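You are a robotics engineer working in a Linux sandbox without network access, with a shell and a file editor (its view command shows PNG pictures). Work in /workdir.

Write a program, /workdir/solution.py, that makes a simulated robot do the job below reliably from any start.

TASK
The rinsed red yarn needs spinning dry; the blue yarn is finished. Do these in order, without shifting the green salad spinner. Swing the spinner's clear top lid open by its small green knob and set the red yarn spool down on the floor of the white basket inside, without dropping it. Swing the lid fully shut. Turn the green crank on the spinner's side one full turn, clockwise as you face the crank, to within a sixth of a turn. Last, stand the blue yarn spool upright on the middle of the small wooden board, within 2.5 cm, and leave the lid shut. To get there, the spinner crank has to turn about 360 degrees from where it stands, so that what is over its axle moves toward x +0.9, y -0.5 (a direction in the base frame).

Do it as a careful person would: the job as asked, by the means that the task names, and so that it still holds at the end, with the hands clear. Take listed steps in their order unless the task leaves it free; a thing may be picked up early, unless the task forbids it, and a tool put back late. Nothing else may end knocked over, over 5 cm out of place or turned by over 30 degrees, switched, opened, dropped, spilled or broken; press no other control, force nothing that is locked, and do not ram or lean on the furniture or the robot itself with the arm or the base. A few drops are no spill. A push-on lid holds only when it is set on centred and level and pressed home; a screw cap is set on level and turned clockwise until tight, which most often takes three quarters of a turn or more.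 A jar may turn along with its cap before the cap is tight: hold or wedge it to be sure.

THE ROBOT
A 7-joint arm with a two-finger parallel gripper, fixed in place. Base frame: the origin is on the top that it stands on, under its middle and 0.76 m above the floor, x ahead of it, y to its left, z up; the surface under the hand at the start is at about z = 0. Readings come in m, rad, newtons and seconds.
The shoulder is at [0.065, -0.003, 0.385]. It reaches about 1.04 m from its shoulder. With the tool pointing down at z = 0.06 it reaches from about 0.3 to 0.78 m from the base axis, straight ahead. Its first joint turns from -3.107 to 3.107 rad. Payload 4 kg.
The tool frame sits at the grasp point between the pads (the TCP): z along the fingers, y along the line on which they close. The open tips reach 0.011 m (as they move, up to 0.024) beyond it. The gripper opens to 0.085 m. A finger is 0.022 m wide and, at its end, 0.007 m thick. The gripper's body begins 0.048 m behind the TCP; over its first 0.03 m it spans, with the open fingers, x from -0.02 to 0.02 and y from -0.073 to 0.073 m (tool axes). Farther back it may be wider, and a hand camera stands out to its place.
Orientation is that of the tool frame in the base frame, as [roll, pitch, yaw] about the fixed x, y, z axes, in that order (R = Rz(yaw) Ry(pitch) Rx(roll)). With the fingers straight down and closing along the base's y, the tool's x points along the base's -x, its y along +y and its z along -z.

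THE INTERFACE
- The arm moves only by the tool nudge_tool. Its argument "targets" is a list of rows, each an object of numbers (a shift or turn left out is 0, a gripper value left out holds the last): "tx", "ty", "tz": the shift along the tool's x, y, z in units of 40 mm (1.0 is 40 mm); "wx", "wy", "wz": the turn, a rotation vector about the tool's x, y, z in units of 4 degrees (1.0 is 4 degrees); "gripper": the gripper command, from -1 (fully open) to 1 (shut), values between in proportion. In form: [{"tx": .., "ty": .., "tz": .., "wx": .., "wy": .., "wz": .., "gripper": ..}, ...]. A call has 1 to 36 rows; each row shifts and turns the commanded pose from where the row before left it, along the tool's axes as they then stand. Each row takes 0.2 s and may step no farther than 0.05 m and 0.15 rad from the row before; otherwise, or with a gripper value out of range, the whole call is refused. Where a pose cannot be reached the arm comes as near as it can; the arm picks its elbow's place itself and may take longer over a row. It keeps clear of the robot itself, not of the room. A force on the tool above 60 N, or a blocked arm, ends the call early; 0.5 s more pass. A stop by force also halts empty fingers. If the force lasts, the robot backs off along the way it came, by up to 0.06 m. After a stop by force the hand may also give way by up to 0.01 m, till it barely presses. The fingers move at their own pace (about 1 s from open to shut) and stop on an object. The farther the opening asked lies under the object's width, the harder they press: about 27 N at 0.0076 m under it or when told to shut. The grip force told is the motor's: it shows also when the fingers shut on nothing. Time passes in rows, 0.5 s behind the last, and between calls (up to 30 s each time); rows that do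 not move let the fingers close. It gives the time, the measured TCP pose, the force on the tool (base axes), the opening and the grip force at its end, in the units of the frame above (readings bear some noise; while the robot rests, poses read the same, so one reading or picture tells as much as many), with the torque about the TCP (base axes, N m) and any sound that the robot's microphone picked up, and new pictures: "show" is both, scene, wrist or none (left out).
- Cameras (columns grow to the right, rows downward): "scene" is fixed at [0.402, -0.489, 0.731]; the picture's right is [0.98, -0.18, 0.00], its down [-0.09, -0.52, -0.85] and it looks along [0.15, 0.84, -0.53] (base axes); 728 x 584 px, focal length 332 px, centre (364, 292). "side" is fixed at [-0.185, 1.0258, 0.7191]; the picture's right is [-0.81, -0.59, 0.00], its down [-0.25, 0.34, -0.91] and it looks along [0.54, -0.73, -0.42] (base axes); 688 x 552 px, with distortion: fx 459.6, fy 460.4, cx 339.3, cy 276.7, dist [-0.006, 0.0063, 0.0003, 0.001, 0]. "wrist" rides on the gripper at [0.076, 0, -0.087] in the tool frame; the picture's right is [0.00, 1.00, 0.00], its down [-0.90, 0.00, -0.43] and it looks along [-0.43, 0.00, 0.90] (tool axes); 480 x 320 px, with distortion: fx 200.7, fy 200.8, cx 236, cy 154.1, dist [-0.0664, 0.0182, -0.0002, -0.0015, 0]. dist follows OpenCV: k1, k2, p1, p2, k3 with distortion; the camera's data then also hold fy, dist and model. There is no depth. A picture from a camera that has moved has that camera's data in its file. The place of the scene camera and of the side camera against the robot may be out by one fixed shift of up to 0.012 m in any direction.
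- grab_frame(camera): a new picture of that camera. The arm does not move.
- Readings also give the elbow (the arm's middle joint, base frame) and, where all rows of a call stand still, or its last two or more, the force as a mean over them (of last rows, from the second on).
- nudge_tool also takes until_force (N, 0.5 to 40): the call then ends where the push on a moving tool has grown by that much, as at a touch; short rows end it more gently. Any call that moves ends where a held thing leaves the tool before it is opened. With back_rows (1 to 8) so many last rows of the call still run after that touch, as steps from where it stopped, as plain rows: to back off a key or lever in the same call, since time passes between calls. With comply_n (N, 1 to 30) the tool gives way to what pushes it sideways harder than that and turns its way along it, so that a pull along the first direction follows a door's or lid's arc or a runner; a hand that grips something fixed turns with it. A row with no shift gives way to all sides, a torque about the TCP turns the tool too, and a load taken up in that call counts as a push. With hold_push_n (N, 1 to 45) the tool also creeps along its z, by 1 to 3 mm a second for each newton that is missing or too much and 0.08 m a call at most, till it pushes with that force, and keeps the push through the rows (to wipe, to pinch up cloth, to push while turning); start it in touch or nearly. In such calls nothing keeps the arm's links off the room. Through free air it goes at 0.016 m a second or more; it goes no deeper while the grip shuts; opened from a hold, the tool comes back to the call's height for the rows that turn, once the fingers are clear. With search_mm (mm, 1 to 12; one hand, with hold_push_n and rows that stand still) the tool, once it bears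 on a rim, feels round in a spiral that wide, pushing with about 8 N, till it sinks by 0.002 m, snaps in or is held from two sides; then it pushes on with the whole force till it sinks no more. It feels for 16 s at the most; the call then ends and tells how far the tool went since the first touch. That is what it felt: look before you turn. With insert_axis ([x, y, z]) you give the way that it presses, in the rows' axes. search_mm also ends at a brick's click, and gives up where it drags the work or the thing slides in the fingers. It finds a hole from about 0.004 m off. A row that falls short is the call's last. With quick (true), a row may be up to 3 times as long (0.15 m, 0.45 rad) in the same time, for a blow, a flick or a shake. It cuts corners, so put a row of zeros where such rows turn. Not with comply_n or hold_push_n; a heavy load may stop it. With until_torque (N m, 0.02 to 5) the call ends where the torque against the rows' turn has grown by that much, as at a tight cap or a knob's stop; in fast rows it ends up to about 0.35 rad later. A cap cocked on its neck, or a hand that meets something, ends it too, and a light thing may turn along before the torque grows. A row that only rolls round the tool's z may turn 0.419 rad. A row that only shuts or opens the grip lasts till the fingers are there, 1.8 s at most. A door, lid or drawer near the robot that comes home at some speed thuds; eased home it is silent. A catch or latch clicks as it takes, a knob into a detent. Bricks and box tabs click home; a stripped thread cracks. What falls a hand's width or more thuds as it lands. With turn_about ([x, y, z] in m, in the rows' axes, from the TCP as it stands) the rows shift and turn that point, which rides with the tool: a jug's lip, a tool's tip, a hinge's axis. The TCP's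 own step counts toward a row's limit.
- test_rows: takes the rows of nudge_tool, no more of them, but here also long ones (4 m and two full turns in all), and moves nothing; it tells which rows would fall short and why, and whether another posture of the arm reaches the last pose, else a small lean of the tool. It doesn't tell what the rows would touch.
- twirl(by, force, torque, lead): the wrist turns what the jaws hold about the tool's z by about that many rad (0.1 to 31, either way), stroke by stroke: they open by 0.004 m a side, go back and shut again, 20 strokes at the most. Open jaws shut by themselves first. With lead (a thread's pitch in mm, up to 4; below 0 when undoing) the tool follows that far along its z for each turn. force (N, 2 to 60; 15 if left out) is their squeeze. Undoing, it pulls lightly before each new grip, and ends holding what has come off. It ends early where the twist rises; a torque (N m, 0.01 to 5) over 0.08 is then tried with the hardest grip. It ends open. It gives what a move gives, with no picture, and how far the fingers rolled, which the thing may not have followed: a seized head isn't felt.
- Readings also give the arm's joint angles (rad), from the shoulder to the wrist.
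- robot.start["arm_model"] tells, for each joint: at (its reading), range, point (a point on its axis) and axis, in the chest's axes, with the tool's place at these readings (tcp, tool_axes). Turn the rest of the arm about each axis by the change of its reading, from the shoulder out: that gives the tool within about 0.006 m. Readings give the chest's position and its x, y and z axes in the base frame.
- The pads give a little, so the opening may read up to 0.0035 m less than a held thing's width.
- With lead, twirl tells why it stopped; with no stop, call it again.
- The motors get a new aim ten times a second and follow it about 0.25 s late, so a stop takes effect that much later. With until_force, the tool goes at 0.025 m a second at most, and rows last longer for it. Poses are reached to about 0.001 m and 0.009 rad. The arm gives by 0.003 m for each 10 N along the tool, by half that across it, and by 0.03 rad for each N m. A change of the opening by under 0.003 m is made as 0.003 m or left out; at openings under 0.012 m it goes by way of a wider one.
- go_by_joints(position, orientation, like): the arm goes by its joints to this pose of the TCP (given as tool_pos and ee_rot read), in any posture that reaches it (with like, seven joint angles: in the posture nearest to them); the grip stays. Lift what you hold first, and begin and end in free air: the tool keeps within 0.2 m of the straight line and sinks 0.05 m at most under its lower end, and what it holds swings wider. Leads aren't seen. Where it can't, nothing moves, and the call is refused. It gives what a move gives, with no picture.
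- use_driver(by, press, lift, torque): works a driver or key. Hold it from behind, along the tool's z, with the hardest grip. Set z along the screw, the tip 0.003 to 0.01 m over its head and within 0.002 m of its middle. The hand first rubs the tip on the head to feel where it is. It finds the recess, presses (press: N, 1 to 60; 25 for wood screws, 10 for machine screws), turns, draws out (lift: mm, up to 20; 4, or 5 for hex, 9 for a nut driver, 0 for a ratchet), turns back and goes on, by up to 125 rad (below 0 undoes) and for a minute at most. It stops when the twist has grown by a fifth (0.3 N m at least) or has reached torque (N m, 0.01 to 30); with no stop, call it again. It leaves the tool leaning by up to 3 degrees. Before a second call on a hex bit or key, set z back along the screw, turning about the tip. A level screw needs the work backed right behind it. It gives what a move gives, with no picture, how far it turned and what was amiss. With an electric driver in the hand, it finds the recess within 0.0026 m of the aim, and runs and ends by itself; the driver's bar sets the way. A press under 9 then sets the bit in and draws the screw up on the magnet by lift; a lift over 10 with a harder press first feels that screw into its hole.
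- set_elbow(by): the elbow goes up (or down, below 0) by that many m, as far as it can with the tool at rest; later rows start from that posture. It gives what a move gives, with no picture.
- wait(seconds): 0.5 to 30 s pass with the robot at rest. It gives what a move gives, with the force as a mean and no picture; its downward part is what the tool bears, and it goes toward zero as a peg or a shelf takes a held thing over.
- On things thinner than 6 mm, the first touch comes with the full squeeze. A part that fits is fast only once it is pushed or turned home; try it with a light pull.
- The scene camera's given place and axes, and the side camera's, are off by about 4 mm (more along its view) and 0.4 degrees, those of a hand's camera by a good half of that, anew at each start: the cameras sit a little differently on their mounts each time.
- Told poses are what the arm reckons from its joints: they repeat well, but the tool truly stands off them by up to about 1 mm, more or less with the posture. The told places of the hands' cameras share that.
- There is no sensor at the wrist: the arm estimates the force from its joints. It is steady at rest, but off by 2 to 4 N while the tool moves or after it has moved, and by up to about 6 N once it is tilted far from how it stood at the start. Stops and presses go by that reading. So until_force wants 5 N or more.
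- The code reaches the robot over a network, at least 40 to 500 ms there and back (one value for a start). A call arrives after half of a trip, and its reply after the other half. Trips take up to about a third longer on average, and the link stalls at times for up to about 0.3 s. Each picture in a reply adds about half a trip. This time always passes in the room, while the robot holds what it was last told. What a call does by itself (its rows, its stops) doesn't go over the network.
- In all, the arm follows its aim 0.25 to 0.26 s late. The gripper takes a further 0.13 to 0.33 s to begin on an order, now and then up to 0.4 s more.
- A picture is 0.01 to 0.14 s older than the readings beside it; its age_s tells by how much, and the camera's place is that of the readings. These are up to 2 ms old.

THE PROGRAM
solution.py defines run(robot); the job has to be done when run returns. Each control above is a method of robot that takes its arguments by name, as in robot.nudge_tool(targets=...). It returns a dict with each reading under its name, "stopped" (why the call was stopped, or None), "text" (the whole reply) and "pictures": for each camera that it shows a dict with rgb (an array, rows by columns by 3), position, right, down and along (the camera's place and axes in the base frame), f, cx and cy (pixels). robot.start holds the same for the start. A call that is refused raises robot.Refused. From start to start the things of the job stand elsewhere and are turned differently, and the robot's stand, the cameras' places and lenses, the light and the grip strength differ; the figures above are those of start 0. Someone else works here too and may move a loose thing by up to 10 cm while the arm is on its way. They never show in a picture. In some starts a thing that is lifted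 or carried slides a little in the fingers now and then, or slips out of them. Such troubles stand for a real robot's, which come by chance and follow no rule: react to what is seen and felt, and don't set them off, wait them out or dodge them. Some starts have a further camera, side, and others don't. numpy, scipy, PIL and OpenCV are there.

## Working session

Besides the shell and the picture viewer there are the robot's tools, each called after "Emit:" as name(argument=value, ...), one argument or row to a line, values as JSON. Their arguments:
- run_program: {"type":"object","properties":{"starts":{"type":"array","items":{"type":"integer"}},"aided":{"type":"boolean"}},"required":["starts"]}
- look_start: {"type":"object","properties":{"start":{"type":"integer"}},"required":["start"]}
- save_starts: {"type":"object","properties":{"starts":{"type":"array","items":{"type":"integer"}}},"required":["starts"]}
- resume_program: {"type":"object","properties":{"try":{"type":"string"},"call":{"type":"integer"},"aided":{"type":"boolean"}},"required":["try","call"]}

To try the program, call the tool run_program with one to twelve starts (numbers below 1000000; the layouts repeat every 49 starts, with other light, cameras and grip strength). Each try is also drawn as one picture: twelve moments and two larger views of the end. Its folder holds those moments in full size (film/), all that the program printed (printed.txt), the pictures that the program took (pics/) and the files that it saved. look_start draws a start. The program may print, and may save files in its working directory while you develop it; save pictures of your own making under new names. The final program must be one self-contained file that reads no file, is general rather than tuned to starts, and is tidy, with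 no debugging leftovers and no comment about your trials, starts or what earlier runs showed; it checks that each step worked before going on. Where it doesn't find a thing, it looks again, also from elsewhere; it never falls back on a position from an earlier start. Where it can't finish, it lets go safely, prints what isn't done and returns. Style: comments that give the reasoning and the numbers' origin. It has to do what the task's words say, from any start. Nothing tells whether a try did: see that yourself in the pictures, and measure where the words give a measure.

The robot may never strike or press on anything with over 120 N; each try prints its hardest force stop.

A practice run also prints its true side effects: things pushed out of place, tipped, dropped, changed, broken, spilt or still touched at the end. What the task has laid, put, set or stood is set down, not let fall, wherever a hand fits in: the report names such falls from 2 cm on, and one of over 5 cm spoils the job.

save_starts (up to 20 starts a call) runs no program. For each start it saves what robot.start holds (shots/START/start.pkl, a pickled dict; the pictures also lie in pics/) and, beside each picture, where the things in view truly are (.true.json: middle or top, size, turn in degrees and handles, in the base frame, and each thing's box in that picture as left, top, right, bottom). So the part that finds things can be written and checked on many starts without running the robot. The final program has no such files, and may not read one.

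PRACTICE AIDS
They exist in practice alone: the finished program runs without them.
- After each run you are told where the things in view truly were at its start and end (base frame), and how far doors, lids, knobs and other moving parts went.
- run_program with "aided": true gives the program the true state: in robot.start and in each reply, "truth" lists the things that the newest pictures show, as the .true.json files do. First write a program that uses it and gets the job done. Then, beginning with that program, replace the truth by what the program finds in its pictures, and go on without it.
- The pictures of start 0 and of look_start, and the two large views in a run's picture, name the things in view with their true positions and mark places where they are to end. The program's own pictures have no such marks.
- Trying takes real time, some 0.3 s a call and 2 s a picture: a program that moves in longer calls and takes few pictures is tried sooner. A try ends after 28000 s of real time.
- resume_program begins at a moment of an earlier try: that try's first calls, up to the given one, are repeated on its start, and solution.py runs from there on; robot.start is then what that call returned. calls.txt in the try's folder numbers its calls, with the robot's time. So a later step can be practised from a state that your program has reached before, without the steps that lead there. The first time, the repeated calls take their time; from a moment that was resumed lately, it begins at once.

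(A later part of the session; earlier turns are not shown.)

View /workdir/runs/038_start20121/film.png

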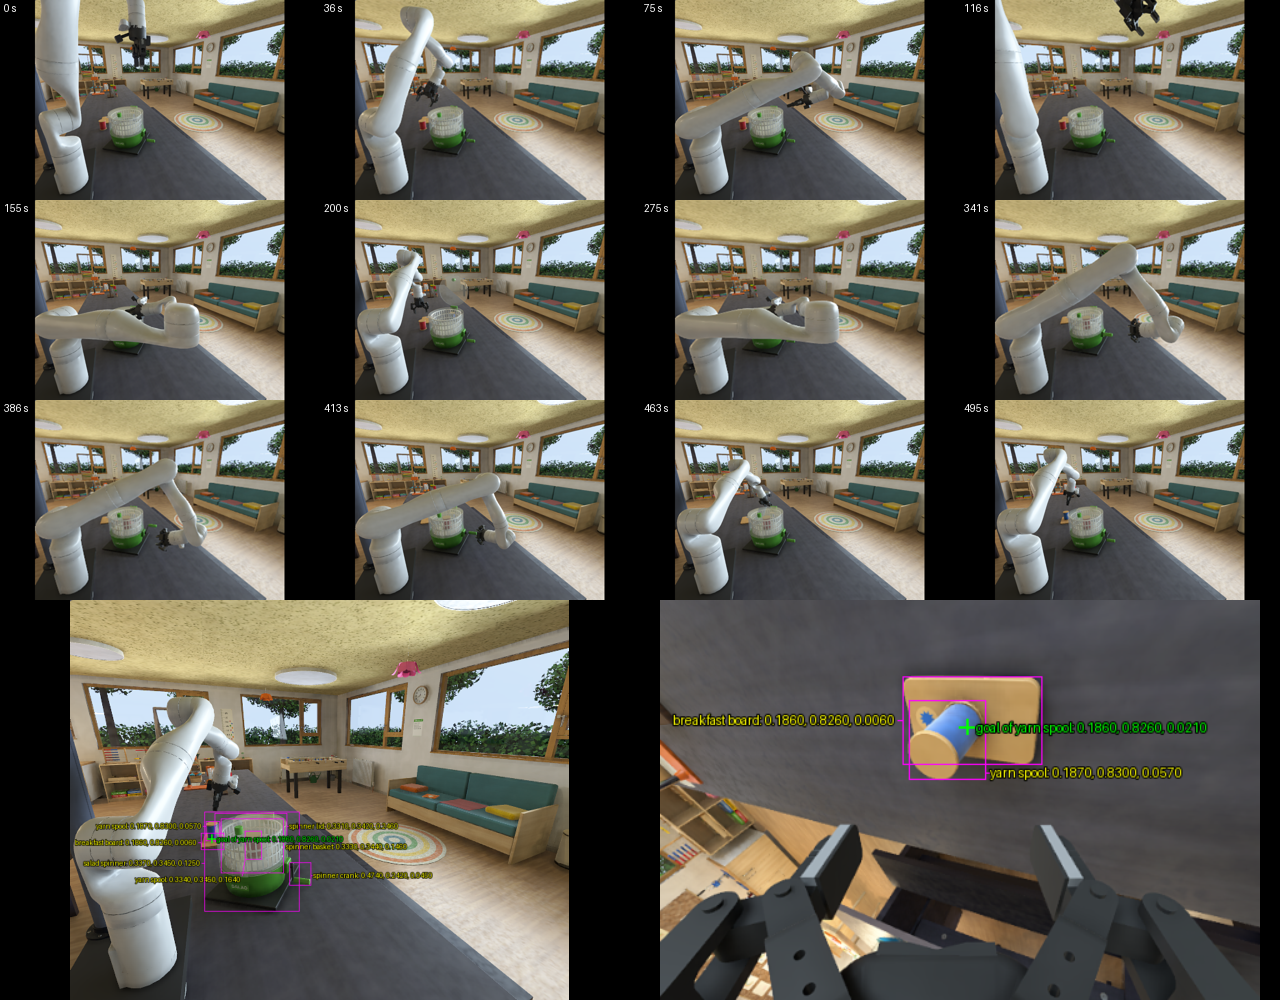

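```bash
cd /workdir && grep -n -B2 -A1 "spinner NO" runs/038_start30040/log.txt | cut -c1-190; echo; grep -n -B1 -A1 "spinner NO" runs/038_start30055/log.txt | cut -c1-190; grep -h -A1 REFUSED runs/038_*/log.txt | cut -c1-260
```

```text
48-42 load_red/fetch/inspect/close_by/viewpoints/travel go_by 0 t 113.2 [0.4974, 0.1145, 0.2991] F [-1.0, 0.7, -0.2] op 0.0501 0.1 q [1.122, 0.616, 0.681, 1.737, 0.353, 1.004, 2.204] elb 0.0
49-43 load_red/fetch/inspect/close_by/viewpoints/travel go_by 0 t 115.4 [0.4241, 0.2689, 0.2116] F [0.6, 0.5, -0.1] op 0.0501 0.1 q [1.164, 0.688, 0.201, 1.796, 0.625, 0.911, 2.257] elb 0.00
50:   fit spinner NO 2 [ 0.351  -0.1137 -0.0003] yaw 83.4 tilt 0 d 0.0 lid 91.8 crank -1.7 bo 0/11 hi 0/0 ge 0/0 kn 0/0 ha 0/0 
51-   fit board OK 2 [ 0.6587  0.4378 -0.0003] yaw 179.7 tilt 0 d 4.9  bo 89/95 
--
95-76 swing_lid/swing/approach/travel go_by 0 t 194.4 [0.0586, -0.1334, 0.3512] F [-1.8, 3.8, 0.0] op 0.0501 0.0 q [-2.157, 0.654, -0.122, 1.986, -0.188, 1.742, 0.864] elb 0.007  
96-77 swing_lid/swing/approach/travel go_by 0 t 196.2 [0.1452, -0.1292, 0.4598] F [-1.7, 4.5, 0.6] op 0.0501 0.0 q [-2.292, 0.724, -0.389, 2.152, -0.506, 1.874, 1.089] elb 0.007  
97:   fit spinner NO 2 [ 0.3509 -0.1129 -0.0003] yaw 83.8 tilt 0 d 0.3 lid 91.8 crank -0.7 bo 23/24 hi 21/21 ge 4/14 kn 21/55 ha 17/17 
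98:   fit spinner NO 2 [ 0.3509 -0.1129 -0.0003] yaw 83.9 tilt 0 d 0.3 lid 91.8 crank -0.7 bo 23/24 hi 21/21 ge 4/14 kn 21/55 ha 17/17 
99:   fit spinner NO 2 [ 0.3509 -0.1129 -0.0003] yaw 83.9 tilt 0 d 2.3 lid 91.8 crank -0.5 bo 23/24 hi 21/21 ge 4/14 kn 21/55 ha 17/17 
100:   fit spinner NO 2 [ 0.3509 -0.1129 -0.0003] yaw 83.9 tilt 0 d 2.2 lid 91.8 crank -0.7 bo 23/24 hi 21/21 ge 4/14 kn 21/55 ha 17/17 
101-   fit board OK 2 [ 0.6556  0.4346 -0.0003] yaw 179.3 tilt 0 d 1.7  bo 107/108 
--
197-   fit blue spool OK 2 [0.6926 0.1099 0.0447] yaw 60.7 tilt 0 d 2.5  to 16/16 fo 0/0 ya 7/14 
198-166 stand_blue/inspect/close_by/viewpoints/travel go_by 0 t 376.8 [0.5524, 0.45, 0.1735] F [-0.3, 1.0, -2.0] op 0.0364 0.0 q [1.052, 0.934, 0.161, 1.339, 0.609, 0.716, 0.421] elb 0.002  
199:   fit spinner NO 2 [ 0.3519 -0.1137 -0.0003] yaw 83.7 tilt 0 d 2.6 lid -0.2 crank 358.5 bo 11/13 hi 0/0 ge 0/0 kn 0/0 ha 2/15 
200:   fit spinner NO 2 [ 0.3519 -0.1137 -0.0003] yaw 83.7 tilt 0 d 2.6 lid 0.0 crank 358.5 bo 11/13 hi 0/0 ge 0/0 kn 0/0 ha 2/15 
201:   fit spinner NO 2 [ 0.3757 -0.1828 -0.0003] yaw 134.1 tilt 0 d 5.2 lid -0.2 crank 357.7 bo 0/0 hi 0/0 ge 0/0 kn 0/0 ha 1/17 
202:   fit spinner NO 2 [ 1.03    0.1396 -0.0003] yaw 146.2 tilt 0 d 4.9 lid -0.5 crank 358.2 bo 0/42 hi 4/30 ge 0/8 kn 6/27 ha 0/16 
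203-   fit board OK 2 [ 0.6631  0.4385 -0.0003] yaw 179.4 tilt 0 d 3.3  bo 61/80 

174-152 turn_crank/swing nudge 3 t 315.3 [0.5887, 0.2851, 0.0701] F [1.1, -0.2, -2.3] op 0.0358 0.1 q [1.182, 1.225, 0.702, 1.401, 0.01, 0.649, 0.169] elb 0.004  
175:   fit spinner NO 2 [ 0.5281  0.0868 -0.0012] yaw 64.1 tilt 0 d 1.1 lid 0.3 crank 360.0 bo 3/14 hi 28/30 ge 7/19 kn 15/15 ha 64/65 
176:   fit spinner NO 2 [ 0.5281  0.0868 -0.0012] yaw 64.3 tilt 0 d 1.2 lid 0.3 crank 360.4 bo 3/14 hi 28/30 ge 7/19 kn 15/15 ha 64/65 
177:   fit spinner NO 2 [ 0.5281  0.0868 -0.0012] yaw 64.1 tilt 0 d 1.9 lid 0.3 crank 360.0 bo 3/14 hi 28/30 ge 7/19 kn 15/15 ha 64/65 
178:   fit spinner NO 2 [ 0.5281  0.0868 -0.0012] yaw 64.1 tilt 0 d 2.0 lid 0.3 crank 360.0 bo 3/14 hi 28/30 ge 7/19 kn 15/15 ha 64/65 
179-   fit board OK 2 [ 0.8898 -0.0117 -0.0012] yaw 127.4 tilt 0 d 4.2  bo 103/108 
REFUSED go_by_joints it found no way there; nothing moved
98 swing_lid/swing/approach/travel nudge 22 t 257.3 [0.5064, 0.5497, 0.6684] F [-6.4, -1.7, -0.9] op 0.05 0.1 q [0.257, 1.225, -1.424, 0.459, -0.414, 1.374, 0.119] elb 0.008  
--
REFUSED go_by_joints it found no way there; nothing moved
73 swing_lid/swing/approach/travel nudge 18 t 210.5 [0.7294, 0.2563, 0.7372] F [2.1, -0.8, 3.3] op 0.0504 0.1 q [-0.04, 1.15, -0.223, 0.407, -1.953, 1.607, 0.199] elb 0.006  
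--
REFUSED go_by_joints it found no way there; nothing moved
5 survey/viewpoints/travel nudge 12 t 17.5 [0.7632, -0.1694, 0.8491] F [-1.2, 3.9, 1.5] op 0.0851 0.1 q [0.494, 0.62, 0.962, 0.737, 0.686, 0.824, 2.264] elb 0.003  
--
REFUSED go_by_joints it found no way there; nothing moved
76 swing_lid/swing/approach/travel nudge 15 t 182.1 [0.5069, 0.0254, 0.4549] F [0.2, 3.9, 1.0] op 0.0505 0.1 q [-0.796, 0.77, -0.157, 2.26, -1.599, 1.71, 0.565] elb 0.002  
--
REFUSED go_by_joints it found no way there; nothing moved
76 swing_lid/swing/approach/travel nudge 18 t 186.0 [0.753, 0.0368, 0.6896] F [-1.1, -0.6, 1.1] op 0.0504 0.0 q [-0.442, 1.117, -0.367, 0.438, -1.585, 1.66, -0.166] elb 0.005  
```

Emit:
run_program(
  starts=[30037,30039,30046,30048,30052,30053,30054,30056,30058,30059,30061,30062],
)

```text
start 30037: the program ran to its end; ended at 407 s after 189 calls; force stops 0; side effects: none; picture: runs/039_start30037/film.png
truly, at the start (base frame, m): spinner lid middle [0.546, 0.037, 0.246], turned to -0.0 degrees (shut 0.0, open 95.0); yarn spool middle [0.399, 0.273, 0.045], turned 175.0 degrees; spinner basket top [0.549, 0.036, 0.119], turned -118.0 degrees; spinner crank middle [0.467, -0.118, 0.045], turned to -0.0 degrees (shut 0.0, open 360.0); yarn spool middle [0.62, 0.41, 0.045], turned -83.0 degrees; breakfast board middle [0.22, 0.535, 0.006], turned 134.0 degrees
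truly, at the end (base frame, m): spinner lid middle [0.545, 0.038, 0.246], turned to -0.0 degrees (shut 0.0, open 95.0); yarn spool middle [0.547, 0.036, 0.164], turned 163.0 degrees; spinner crank middle [0.468, -0.119, 0.045], turned to 356.3 degrees (shut 0.0, open 360.0); yarn spool middle [0.219, 0.536, 0.057], turned 32.0 degrees; breakfast board middle [0.22, 0.535, 0.006], turned 134.0 degrees
truly, parts that move: spinner lid turns from 0 (shut) to 95 (open) degrees: -0 at the start, -0 to 92.3 on the way, -0 at the end; spinner crank turns from 0 (shut) to 360 (open) degrees: -0 at the start, -0 to 356.4 on the way, 356.3 at the end; spinner basket turns from 0 (shut) to 360 (open) degrees: -0 at the start, -0 to 1785.2 on the way, 1785.2 at the end; spinner basket turns from 0 (shut) to 360 (open) degrees: -0 at the start, -0 to 2137.8 on the way, 2137.8 at the end; spinner basket turns from 0 (shut) to 360 (open) degrees: -0 at the start, -0 to 2115.1 on the way, 2115.1 at the end; spinner basket turns from 0 (shut) to 360 (open) degrees: 0.3 at the start, 0.3 to 0.3 on the way, 0.3 at the end; spinner basket turns from 0 (shut) to 360 (open) degrees: 0.3 at the start, 0.3 to 0.3 on the way, 0.3 at the end; spinner basket turns from 0 (shut) to 360 (open) degrees: 347.6 at the start, 347.6 to 347.6 on the way, 347.6 at the end
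All done.

start 30039: the program ran to its end; ended at 465 s after 192 calls; force stops 0; side effects: none; picture: runs/039_start30039/film.png
truly, at the start (base frame, m): spinner lid middle [0.463, 0.33, 0.246], turned to -0.0 degrees (shut 0.0, open 95.0); yarn spool middle [0.751, 0.036, 0.045], turned 35.0 degrees; spinner basket top [0.461, 0.328, 0.119], turned 126.0 degrees; spinner crank middle [0.358, 0.469, 0.045], turned to -0.0 degrees (shut 0.0, open 360.0); yarn spool middle [0.365, -0.078, 0.045], turned 34.0 degrees; breakfast board middle [0.653, -0.274, 0.006], turned 62.0 degrees
truly, at the end (base frame, m): spinner lid middle [0.465, 0.33, 0.246], turned to -0.0 degrees (shut 0.0, open 95.0); yarn spool middle [0.463, 0.329, 0.164], turned -61.0 degrees; spinner crank middle [0.36, 0.469, 0.045], turned to 359.7 degrees (shut 0.0, open 360.0); yarn spool middle [0.654, -0.272, 0.057], turned 153.0 degrees; breakfast board middle [0.653, -0.274, 0.006], turned 62.0 degrees
truly, parts that move: spinner lid turns from 0 (shut) to 95 (open) degrees: -0 at the start, -0 to 93.1 on the way, -0 at the end; spinner crank turns from 0 (shut) to 360 (open) degrees: -0 at the start, -0 to 359.8 on the way, 359.7 at the end; spinner basket turns from 0 (shut) to 360 (open) degrees: -0 at the start, -0.1 to 2158.8 on the way, 2158.4 at the end; spinner basket turns from 0 (shut) to 360 (open) degrees: -0 at the start, -0.1 to -0 on the way, -0.1 at the end; spinner basket turns from 0 (shut) to 360 (open) degrees: -0.1 at the start, -0.1 to 1065.1 on the way, 1057.4 at the end
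All done.

start 30046: the program ran to its end; ended at 456 s after 189 calls; force stops 0; side effects: none; picture: runs/039_start30046/film.png
truly, at the start (base frame, m): spinner lid middle [0.437, 0.186, 0.246], turned to -0.0 degrees (shut 0.0, open 95.0); yarn spool middle [0.792, 0.129, 0.045], turned -168.0 degrees; spinner crank middle [0.575, 0.08, 0.045], turned to -0.0 degrees (shut 0.0, open 360.0); yarn spool middle [0.594, -0.195, 0.045], turned 173.0 degrees; breakfast board middle [0.824, -0.1, 0.006], turned 6.0 degrees
truly, at the end (base frame, m): spinner lid middle [0.437, 0.186, 0.246], turned to -0.0 degrees (shut 0.0, open 95.0); yarn spool middle [0.435, 0.185, 0.164], turned -70.0 degrees; spinner basket top [0.439, 0.188, 0.119], turned -44.0 degrees; spinner crank middle [0.574, 0.078, 0.045], turned to 359.3 degrees (shut 0.0, open 360.0); yarn spool middle [0.826, -0.1, 0.057], turned -53.0 degrees; breakfast board middle [0.824, -0.1, 0.006], turned 6.0 degrees
truly, parts that move: spinner lid turns from 0 (shut) to 95 (open) degrees: -0 at the start, -0 to 92.7 on the way, -0 at the end; spinner crank turns from 0 (shut) to 360 (open) degrees: -0 at the start, -0.1 to 359.3 on the way, 359.3 at the end; spinner basket turns from 0 (shut) to 360 (open) degrees: -0 at the start, -0.4 to 2155.7 on the way, 2155.7 at the end; spinner basket turns from 0 (shut) to 360 (open) degrees: -0 at the start, -0 to -0 on the way, -0 at the end; spinner basket turns from 0 (shut) to 360 (open) degrees: -0.4 at the start, -0.4 to -0.4 on the way, -0.4 at the end; spinner basket turns from 0 (shut) to 360 (open) degrees: 366.4 at the start, 364.5 to 366.4 on the way, 364.5 at the end; spinner basket turns from 0 (shut) to 360 (open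) degrees: 688.1 at the start, 688.1 to 1811.2 on the way, 1811.2 at the end
All done.

start 30048: the program ran to its end; ended at 419 s after 189 calls; force stops 0; side effects: none; picture: runs/039_start30048/film.png
truly, at the start (base frame, m): spinner lid middle [0.44, 0.081, 0.246], turned to -0.0 degrees (shut 0.0, open 95.0); yarn spool middle [0.504, 0.34, 0.045], turned -156.0 degrees; spinner basket top [0.441, 0.083, 0.119], turned -29.0 degrees; spinner crank middle [0.593, -0.002, 0.045], turned to -0.0 degrees (shut 0.0, open 360.0); yarn spool middle [0.805, 0.11, 0.045], turned -25.0 degrees; breakfast board middle [0.695, 0.531, 0.006], turned 106.0 degrees
truly, at the end (base frame, m): spinner lid middle [0.44, 0.081, 0.246], turned to -0.0 degrees (shut 0.0, open 95.0); yarn spool middle [0.44, 0.084, 0.164], turned 41.0 degrees; spinner crank middle [0.593, -0.003, 0.045], turned to 361.3 degrees (shut 0.0, open 360.0); yarn spool middle [0.697, 0.533, 0.057], turned 37.0 degrees; breakfast board middle [0.695, 0.531, 0.006], turned 106.0 degrees
truly, parts that move: spinner lid turns from 0 (shut) to 95 (open) degrees: -0 at the start, -0 to 92 on the way, -0 at the end; spinner crank turns from 0 (shut) to 360 (open) degrees: -0 at the start, -0 to 361.3 on the way, 361.3 at the end; spinner basket turns from 0 (shut) to 360 (open) degrees: -0 at the start, -0 to -0 on the way, -0 at the end; spinner basket turns from 0 (shut) to 360 (open) degrees: -0 at the start, -0 to 2168 on the way, 2168 at the end; spinner basket turns from 0 (shut) to 360 (open) degrees: -0 at the start, -0 to -0 on the way, -0 at the end; spinner basket turns from 0 (shut) to 360 (open) degrees: 1441.1 at the start, 1441.1 to 1810 on the way,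 1809.7 at the end
All done.

start 30052: the program ran to its end; ended at 400 s after 182 calls; force stops 0; side effects: none; picture: runs/039_start30052/film.png
truly, at the start (base frame, m): spinner lid middle [0.426, 0.016, 0.246], turned to -0.0 degrees (shut 0.0, open 95.0); yarn spool middle [0.47, 0.331, 0.045], turned 43.0 degrees; spinner basket top [0.424, 0.015, 0.119], turned 125.0 degrees; spinner crank middle [0.323, 0.158, 0.045], turned to -0.0 degrees (shut 0.0, open 360.0); yarn spool middle [0.728, 0.297, 0.045], turned 15.0 degrees; breakfast board middle [0.517, 0.641, 0.006], turned 70.0 degrees
truly, at the end (base frame, m): spinner lid middle [0.427, 0.014, 0.246], turned to -0.0 degrees (shut 0.0, open 95.0); yarn spool middle [0.426, 0.013, 0.164], turned -14.0 degrees; spinner crank middle [0.326, 0.156, 0.045], turned to 358.6 degrees (shut 0.0, open 360.0); yarn spool middle [0.515, 0.64, 0.057], turned 69.0 degrees; breakfast board middle [0.517, 0.641, 0.006], turned 70.0 degrees
truly, parts that move: spinner lid turns from 0 (shut) to 95 (open) degrees: -0 at the start, -0 to 92.5 on the way, -0 at the end; spinner crank turns from 0 (shut) to 360 (open) degrees: -0 at the start, -0.1 to 358.6 on the way, 358.6 at the end; spinner basket turns from 0 (shut) to 360 (open) degrees: -0 at the start, -0 to -0 on the way, -0 at the end; spinner basket turns from 0 (shut) to 360 (open) degrees: 0 at the start, 0 to 0 on the way, 0 at the end; spinner basket turns from 0 (shut) to 360 (open) degrees: -0 at the start, -0.3 to 2151.9 on the way, 2151.9 at the end; spinner basket turns from 0 (shut) to 360 (open) degrees: -0 at the start, -0.3 to -0 on the way, -0.3 at the end; spinner basket turns from 0 (shut) to 360 (open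) degrees: -0.3 at the start, -0.3 to -0.3 on the way, -0.3 at the end; spinner basket turns from 0 (shut) to 360 (open) degrees: 353 at the start, 351.4 to 696.1 on the way, 695.1 at the end
All done.

start 30053: the program ran to its end; ended at 413 s after 181 calls; force stops 0; side effects: none; picture: runs/039_start30053/film.png
truly, at the start (base frame, m): spinner lid middle [0.53, 0.163, 0.246], turned to -0.0 degrees (shut 0.0, open 95.0); yarn spool middle [0.815, 0.195, 0.045], turned 60.0 degrees; spinner basket top [0.528, 0.161, 0.119], turned 131.0 degrees; spinner crank middle [0.412, 0.292, 0.045], turned to -0.0 degrees (shut 0.0, open 360.0); yarn spool middle [0.794, -0.131, 0.045], turned 60.0 degrees; breakfast board middle [0.891, 0.035, 0.006], turned 42.0 degrees
truly, at the end (base frame, m): spinner lid middle [0.528, 0.161, 0.246], turned to -0.0 degrees (shut 0.0, open 95.0); yarn spool middle [0.526, 0.14, 0.164], turned -5.0 degrees; spinner basket top [0.526, 0.159, 0.119], turned 134.0 degrees; spinner crank middle [0.411, 0.291, 0.045], turned to 360.4 degrees (shut 0.0, open 360.0); yarn spool middle [0.89, 0.035, 0.057], turned 48.0 degrees; breakfast board middle [0.891, 0.035, 0.006], turned 42.0 degrees; spinner basket middle [0.526, 0.159, 0.146], turned to 2162.7 degrees (shut 0.0, open 360.0); salad spinner middle [0.522, 0.159, 0.125], turned 131.0 degrees
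truly, parts that move: spinner lid turns from 0 (shut) to 95 (open) degrees: -0 at the start, -0 to 91.9 on the way, -0 at the end; spinner crank turns from 0 (shut) to 360 (open) degrees: -0 at the start, -0.3 to 360.6 on the way, 360.4 at the end; spinner basket turns from 0 (shut) to 360 (open) degrees: -0 at the start, -0 to -0 on the way, -0 at the end; spinner basket turns from 0 (shut) to 360 (open) degrees: 0 at the start, 0 to 0 on the way, 0 at the end; spinner basket turns from 0 (shut) to 360 (open) degrees: -0 at the start, -0.5 to 2163.5 on the way, 2162.7 at the end; spinner basket turns from 0 (shut) to 360 (open) degrees: -0.5 at the start, -1.7 to 355.6 on the way, 354.5 at the end; spinner basket turns from 0 (shut) to 360 (open) degrees: -0.5 at the start, -0.5 to -0.5 on the way, -0.5 at the end; spinner basket turns from 0 (shut) to 360 (open) degrees: 689.1 at the start, 689.1 to 711.8 on the way, 711.8 at the end
All done.

start 30054: the program ran to its end; ended at 393 s after 185 calls; force stops 0; side effects: none; picture: runs/039_start30054/film.png
truly, at the start (base frame, m): spinner lid middle [0.434, 0.016, 0.246], turned to -0.0 degrees (shut 0.0, open 95.0); yarn spool middle [0.672, -0.303, 0.045], turned -31.0 degrees; spinner basket top [0.433, 0.019, 0.119], turned 25.0 degrees; spinner crank middle [0.591, 0.092, 0.045], turned to -0.0 degrees (shut 0.0, open 360.0); yarn spool middle [0.297, -0.36, 0.045], turned 151.0 degrees; breakfast board middle [0.699, -0.464, 0.006], turned -38.0 degrees; spinner basket middle [0.433, 0.019, 0.146], turned to -0.0 degrees (shut 0.0, open 360.0)
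truly, at the end (base frame, m): spinner lid middle [0.434, 0.017, 0.246], turned to -0.0 degrees (shut 0.0, open 95.0); yarn spool middle [0.434, 0.018, 0.164], turned 17.0 degrees; spinner basket top [0.433, 0.02, 0.119], turned 6.0 degrees; spinner crank middle [0.591, 0.094, 0.045], turned to 356.9 degrees (shut 0.0, open 360.0); yarn spool middle [0.697, -0.463, 0.057], turned 52.0 degrees; breakfast board middle [0.699, -0.464, 0.006], turned -38.0 degrees
truly, parts that move: spinner lid turns from 0 (shut) to 95 (open) degrees: -0 at the start, -0 to 92.3 on the way, -0 at the end; spinner crank turns from 0 (shut) to 360 (open) degrees: -0 at the start, -0.1 to 356.9 on the way, 356.9 at the end; spinner basket turns from 0 (shut) to 360 (open) degrees: -0 at the start, -0 to -0 on the way, -0 at the end; spinner basket turns from 0 (shut) to 360 (open) degrees: -0 at the start, -0 to 2141.6 on the way, 2141.6 at the end; spinner basket turns from 0 (shut) to 360 (open) degrees: -0 at the start, -0 to -0 on the way, -0 at the end; spinner basket turns from 0 (shut) to 360 (open) degrees: -0 at the start, -0.7 to 700.4 on the way, 700.3 at the end; spinner basket turns from 0 (shut) to 360 (open) degrees: 1030 at the start, 1030 to 2141.6 on the way, 2141.6 at the end; spinner basket turns from 0 (shut) to 360 (open) degrees: 1391.6 at the start, 1391.6 to 1786.9 on the way, 1786.9 at the end
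All done.

start 30056: the program ran to its end; ended at 406 s after 192 calls; force stops 0; side effects: none; picture: runs/039_start30056/film.png
truly, at the start (base frame, m): spinner lid middle [0.482, 0.013, 0.246], turned to -0.0 degrees (shut 0.0, open 95.0); yarn spool middle [0.44, 0.43, 0.045], turned 129.0 degrees; spinner crank middle [0.653, -0.018, 0.045], turned to -0.0 degrees (shut 0.0, open 360.0); yarn spool middle [0.731, 0.191, 0.045], turned 14.0 degrees; breakfast board middle [0.558, 0.513, 0.006], turned -134.0 degrees
truly, at the end (base frame, m): spinner lid middle [0.481, 0.01, 0.246], turned to -0.0 degrees (shut 0.0, open 95.0); yarn spool middle [0.483, 0.013, 0.164], turned 154.0 degrees; spinner basket top [0.481, 0.013, 0.119], turned 13.0 degrees; spinner crank middle [0.652, -0.024, 0.045], turned to 364.0 degrees (shut 0.0, open 360.0); yarn spool middle [0.558, 0.515, 0.057], turned 63.0 degrees; breakfast board middle [0.558, 0.513, 0.006], turned -134.0 degrees
truly, parts that move: spinner lid turns from 0 (shut) to 95 (open) degrees: -0 at the start, -0 to 92.4 on the way, -0 at the end; spinner crank turns from 0 (shut) to 360 (open) degrees: -0 at the start, -0 to 364 on the way, 364 at the end; spinner basket turns from 0 (shut) to 360 (open) degrees: -0 at the start, -0 to -0 on the way, -0 at the end; spinner basket turns from 0 (shut) to 360 (open) degrees: -0 at the start, -0 to 1821.6 on the way, 1821.6 at the end; spinner basket turns from 0 (shut) to 360 (open) degrees: -0 at the start, -0 to -0 on the way, -0 at the end; spinner basket turns from 0 (shut) to 360 (open) degrees: 0 at the start, 0 to 0.1 on the way, 0.1 at the end; spinner basket turns from 0 (shut) to 360 (open) degrees: 374.2 at the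 start, 374.1 to 374.2 on the way, 374.1 at the end; spinner basket turns from 0 (shut) to 360 (open) degrees: 689.9 at the start, 689.9 to 1083.9 on the way, 1083.2 at the end
All done.

start 30058: the program ran to its end; ended at 396 s after 185 calls; force stops 0; side effects: none; picture: runs/039_start30058/film.png
truly, at the start (base frame, m): spinner lid middle [0.551, 0.083, 0.246], turned to -0.0 degrees (shut 0.0, open 95.0); yarn spool middle [0.866, 0.015, 0.045], turned 162.0 degrees; spinner crank middle [0.68, 0.2, 0.045], turned to -0.0 degrees (shut 0.0, open 360.0); yarn spool middle [0.617, -0.287, 0.045], turned 180.0 degrees; breakfast board middle [0.879, -0.172, 0.006], turned -55.0 degrees
truly, at the end (base frame, m): spinner lid middle [0.555, 0.08, 0.246], turned to -0.0 degrees (shut 0.0, open 95.0); yarn spool middle [0.547, 0.092, 0.164], turned -90.0 degrees; spinner crank middle [0.684, 0.198, 0.045], turned to 358.7 degrees (shut 0.0, open 360.0); yarn spool middle [0.88, -0.171, 0.057], turned 109.0 degrees; breakfast board middle [0.879, -0.172, 0.006], turned -55.0 degrees; spinner basket middle [0.553, 0.082, 0.146], turned to 2151.9 degrees (shut 0.0, open 360.0); salad spinner middle [0.553, 0.086, 0.125], turned 41.0 degrees
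truly, parts that move: spinner lid turns from 0 (shut) to 95 (open) degrees: -0 at the start, -0 to 92.4 on the way, -0 at the end; spinner crank turns from 0 (shut) to 360 (open) degrees: -0 at the start, -0.1 to 358.7 on the way, 358.7 at the end; spinner basket turns from 0 (shut) to 360 (open) degrees: -0 at the start, -0.6 to -0 on the way, -0.6 at the end; spinner basket turns from 0 (shut) to 360 (open) degrees: -0 at the start, -0.6 to 2152 on the way, 2151.9 at the end; spinner basket turns from 0 (shut) to 360 (open) degrees: 702.5 at the start, 702.5 to 1444.1 on the way, 1444.1 at the end; spinner basket turns from 0 (shut) to 360 (open) degrees: 725.4 at the start, 725.4 to 725.4 on the way, 725.4 at the end
All done.

start 30059: the program ran to its end; ended at 415 s after 180 calls; force stops 0; side effects: none; picture: runs/039_start30059/film.png
truly, at the start (base frame, m): spinner lid middle [0.438, 0.101, 0.246], turned to -0.0 degrees (shut 0.0, open 95.0); yarn spool middle [0.503, 0.491, 0.045], turned -91.0 degrees; spinner basket top [0.436, 0.104, 0.119], turned 30.0 degrees; spinner crank middle [0.588, 0.19, 0.045], turned to -0.0 degrees (shut 0.0, open 360.0); yarn spool middle [0.782, 0.28, 0.045], turned 72.0 degrees; breakfast board middle [0.631, 0.6, 0.006], turned 103.0 degrees
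truly, at the end (base frame, m): spinner lid middle [0.438, 0.103, 0.246], turned to -0.0 degrees (shut 0.0, open 95.0); yarn spool middle [0.444, 0.105, 0.164], turned 133.0 degrees; spinner basket top [0.437, 0.106, 0.119], turned 32.0 degrees; spinner crank middle [0.589, 0.191, 0.045], turned to 360.4 degrees (shut 0.0, open 360.0); yarn spool middle [0.631, 0.603, 0.057], turned 145.0 degrees; breakfast board middle [0.631, 0.6, 0.006], turned 103.0 degrees
truly, parts that move: spinner lid turns from 0 (shut) to 95 (open) degrees: -0 at the start, -0 to 92.3 on the way, -0 at the end; spinner crank turns from 0 (shut) to 360 (open) degrees: -0 at the start, -0 to 360.4 on the way, 360.4 at the end; spinner basket turns from 0 (shut) to 360 (open) degrees: -0 at the start, -0 to -0 on the way, -0 at the end; spinner basket turns from 0 (shut) to 360 (open) degrees: 0 at the start, 0 to 0.4 on the way, 0.4 at the end; spinner basket turns from 0 (shut) to 360 (open) degrees: 0 at the start, 0 to 0.4 on the way, 0.4 at the end; spinner basket turns from 0 (shut) to 360 (open) degrees: 0.4 at the start, 0.4 to 688.5 on the way, 688.5 at the end; spinner basket turns from 0 (shut) to 360 (open) degrees: 710.6 at the start, 710.6 to 1079.3 on the way, 1077 at the end; spinner basket turns from 0 (shut) to 360 (open) degrees: 1421.3 at the start, 1421.3 to 2162.4 on the way, 2162.3 at the end
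All done.

start 30061: the program ran to its end; ended at 445 s after 199 calls; force stops 0; side effects: none; picture: runs/039_start30061/film.png
truly, at the start (base frame, m): spinner lid middle [0.569, 0.293, 0.246], turned to -0.0 degrees (shut 0.0, open 95.0); yarn spool middle [0.805, 0.128, 0.045], turned -13.0 degrees; spinner basket top [0.569, 0.29, 0.119], turned -175.0 degrees; spinner crank middle [0.395, 0.276, 0.045], turned to -0.0 degrees (shut 0.0, open 360.0); yarn spool middle [0.696, -0.036, 0.045], turned 147.0 degrees; breakfast board middle [0.919, 0.006, 0.006], turned 118.0 degrees
truly, at the end (base frame, m): spinner lid middle [0.569, 0.292, 0.246], turned to -0.0 degrees (shut 0.0, open 95.0); yarn spool middle [0.574, 0.279, 0.164], turned -138.0 degrees; spinner basket top [0.569, 0.289, 0.119], turned -174.0 degrees; spinner crank middle [0.395, 0.276, 0.045], turned to 360.3 degrees (shut 0.0, open 360.0); yarn spool middle [0.919, 0.006, 0.057], turned 78.0 degrees; breakfast board middle [0.919, 0.006, 0.006], turned 118.0 degrees; spinner basket middle [0.569, 0.289, 0.146], turned to 2161.9 degrees (shut 0.0, open 360.0)
truly, parts that move: spinner lid turns from 0 (shut) to 95 (open) degrees: -0 at the start, -0 to 92.4 on the way, -0 at the end; spinner crank turns from 0 (shut) to 360 (open) degrees: -0 at the start, -0 to 360.4 on the way, 360.3 at the end; spinner basket turns from 0 (shut) to 360 (open) degrees: -0 at the start, -0 to 368.8 on the way, 368.5 at the end; spinner basket turns from 0 (shut) to 360 (open) degrees: 0 at the start, 0 to 0 on the way, 0 at the end; spinner basket turns from 0 (shut) to 360 (open) degrees: -0 at the start, -0 to 1.1 on the way, 1.1 at the end; spinner basket turns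 from 0 (shut) to 360 (open) degrees: 1.1 at the start, 1.1 to 372.8 on the way, 372.8 at the end; spinner basket turns from 0 (shut) to 360 (open) degrees: 707.8 at the start, 707.8 to 731.2 on the way, 731.2 at the end; spinner basket turns from 0 (shut) to 360 (open) degrees: 734.2 at the start, 734.2 to 2162.2 on the way, 2161.9 at the end
All done.

start 30062: the program ran to its end; ended at 444 s after 198 calls; force stops 0; side effects: none; picture: runs/039_start30062/film.png
truly, at the start (base frame, m): spinner lid middle [0.465, 0.645, 0.246], turned to -0.0 degrees (shut 0.0, open 95.0); yarn spool middle [0.531, 0.396, 0.045], turned 116.0 degrees; spinner basket top [0.466, 0.642, 0.119], turned -161.0 degrees; spinner crank middle [0.301, 0.586, 0.045], turned to -0.0 degrees (shut 0.0, open 360.0); yarn spool middle [0.364, 0.324, 0.045], turned -87.0 degrees; breakfast board middle [0.678, 0.145, 0.006], turned -176.0 degrees
truly, at the end (base frame, m): spinner lid middle [0.465, 0.65, 0.246], turned to -0.0 degrees (shut 0.0, open 95.0); yarn spool middle [0.475, 0.653, 0.164], turned 17.0 degrees; spinner basket top [0.466, 0.647, 0.119], turned -157.0 degrees; spinner crank middle [0.301, 0.593, 0.045], turned to 360.8 degrees (shut 0.0, open 360.0); yarn spool middle [0.679, 0.144, 0.057], turned -64.0 degrees; breakfast board middle [0.678, 0.145, 0.006], turned -176.0 degrees
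truly, parts that move: spinner lid turns from 0 (shut) to 95 (open) degrees: -0 at the start, -0 to 92.4 on the way, -0 at the end; spinner crank turns from 0 (shut) to 360 (open) degrees: -0 at the start, -0 to 360.8 on the way, 360.8 at the end; spinner basket turns from 0 (shut) to 360 (open) degrees: -0 at the start, -0 to -0 on the way, 0 at the end; spinner basket turns from 0 (shut) to 360 (open) degrees: 0 at the start, 0 to 1064.2 on the way, 1062 at the end; spinner basket turns from 0 (shut) to 360 (open) degrees: 0.2 at the start, 0.2 to 3.7 on the way, 3.7 at the end; spinner basket turns from 0 (shut) to 360 (open) degrees: 333.1 at the start, 333.1 to 355.5 on the way, 355.2 at the end; spinner basket turns from 0 (shut) to 360 (open) degrees: 691.5 at the start, 691.5 to 717.2 on the way, 716.6 at the end; spinner basket turns from 0 (shut) to 360 (open) degrees: 1039.9 at the start, 1039.9 to 1441 on the way, 1441 at the end
All done.
```

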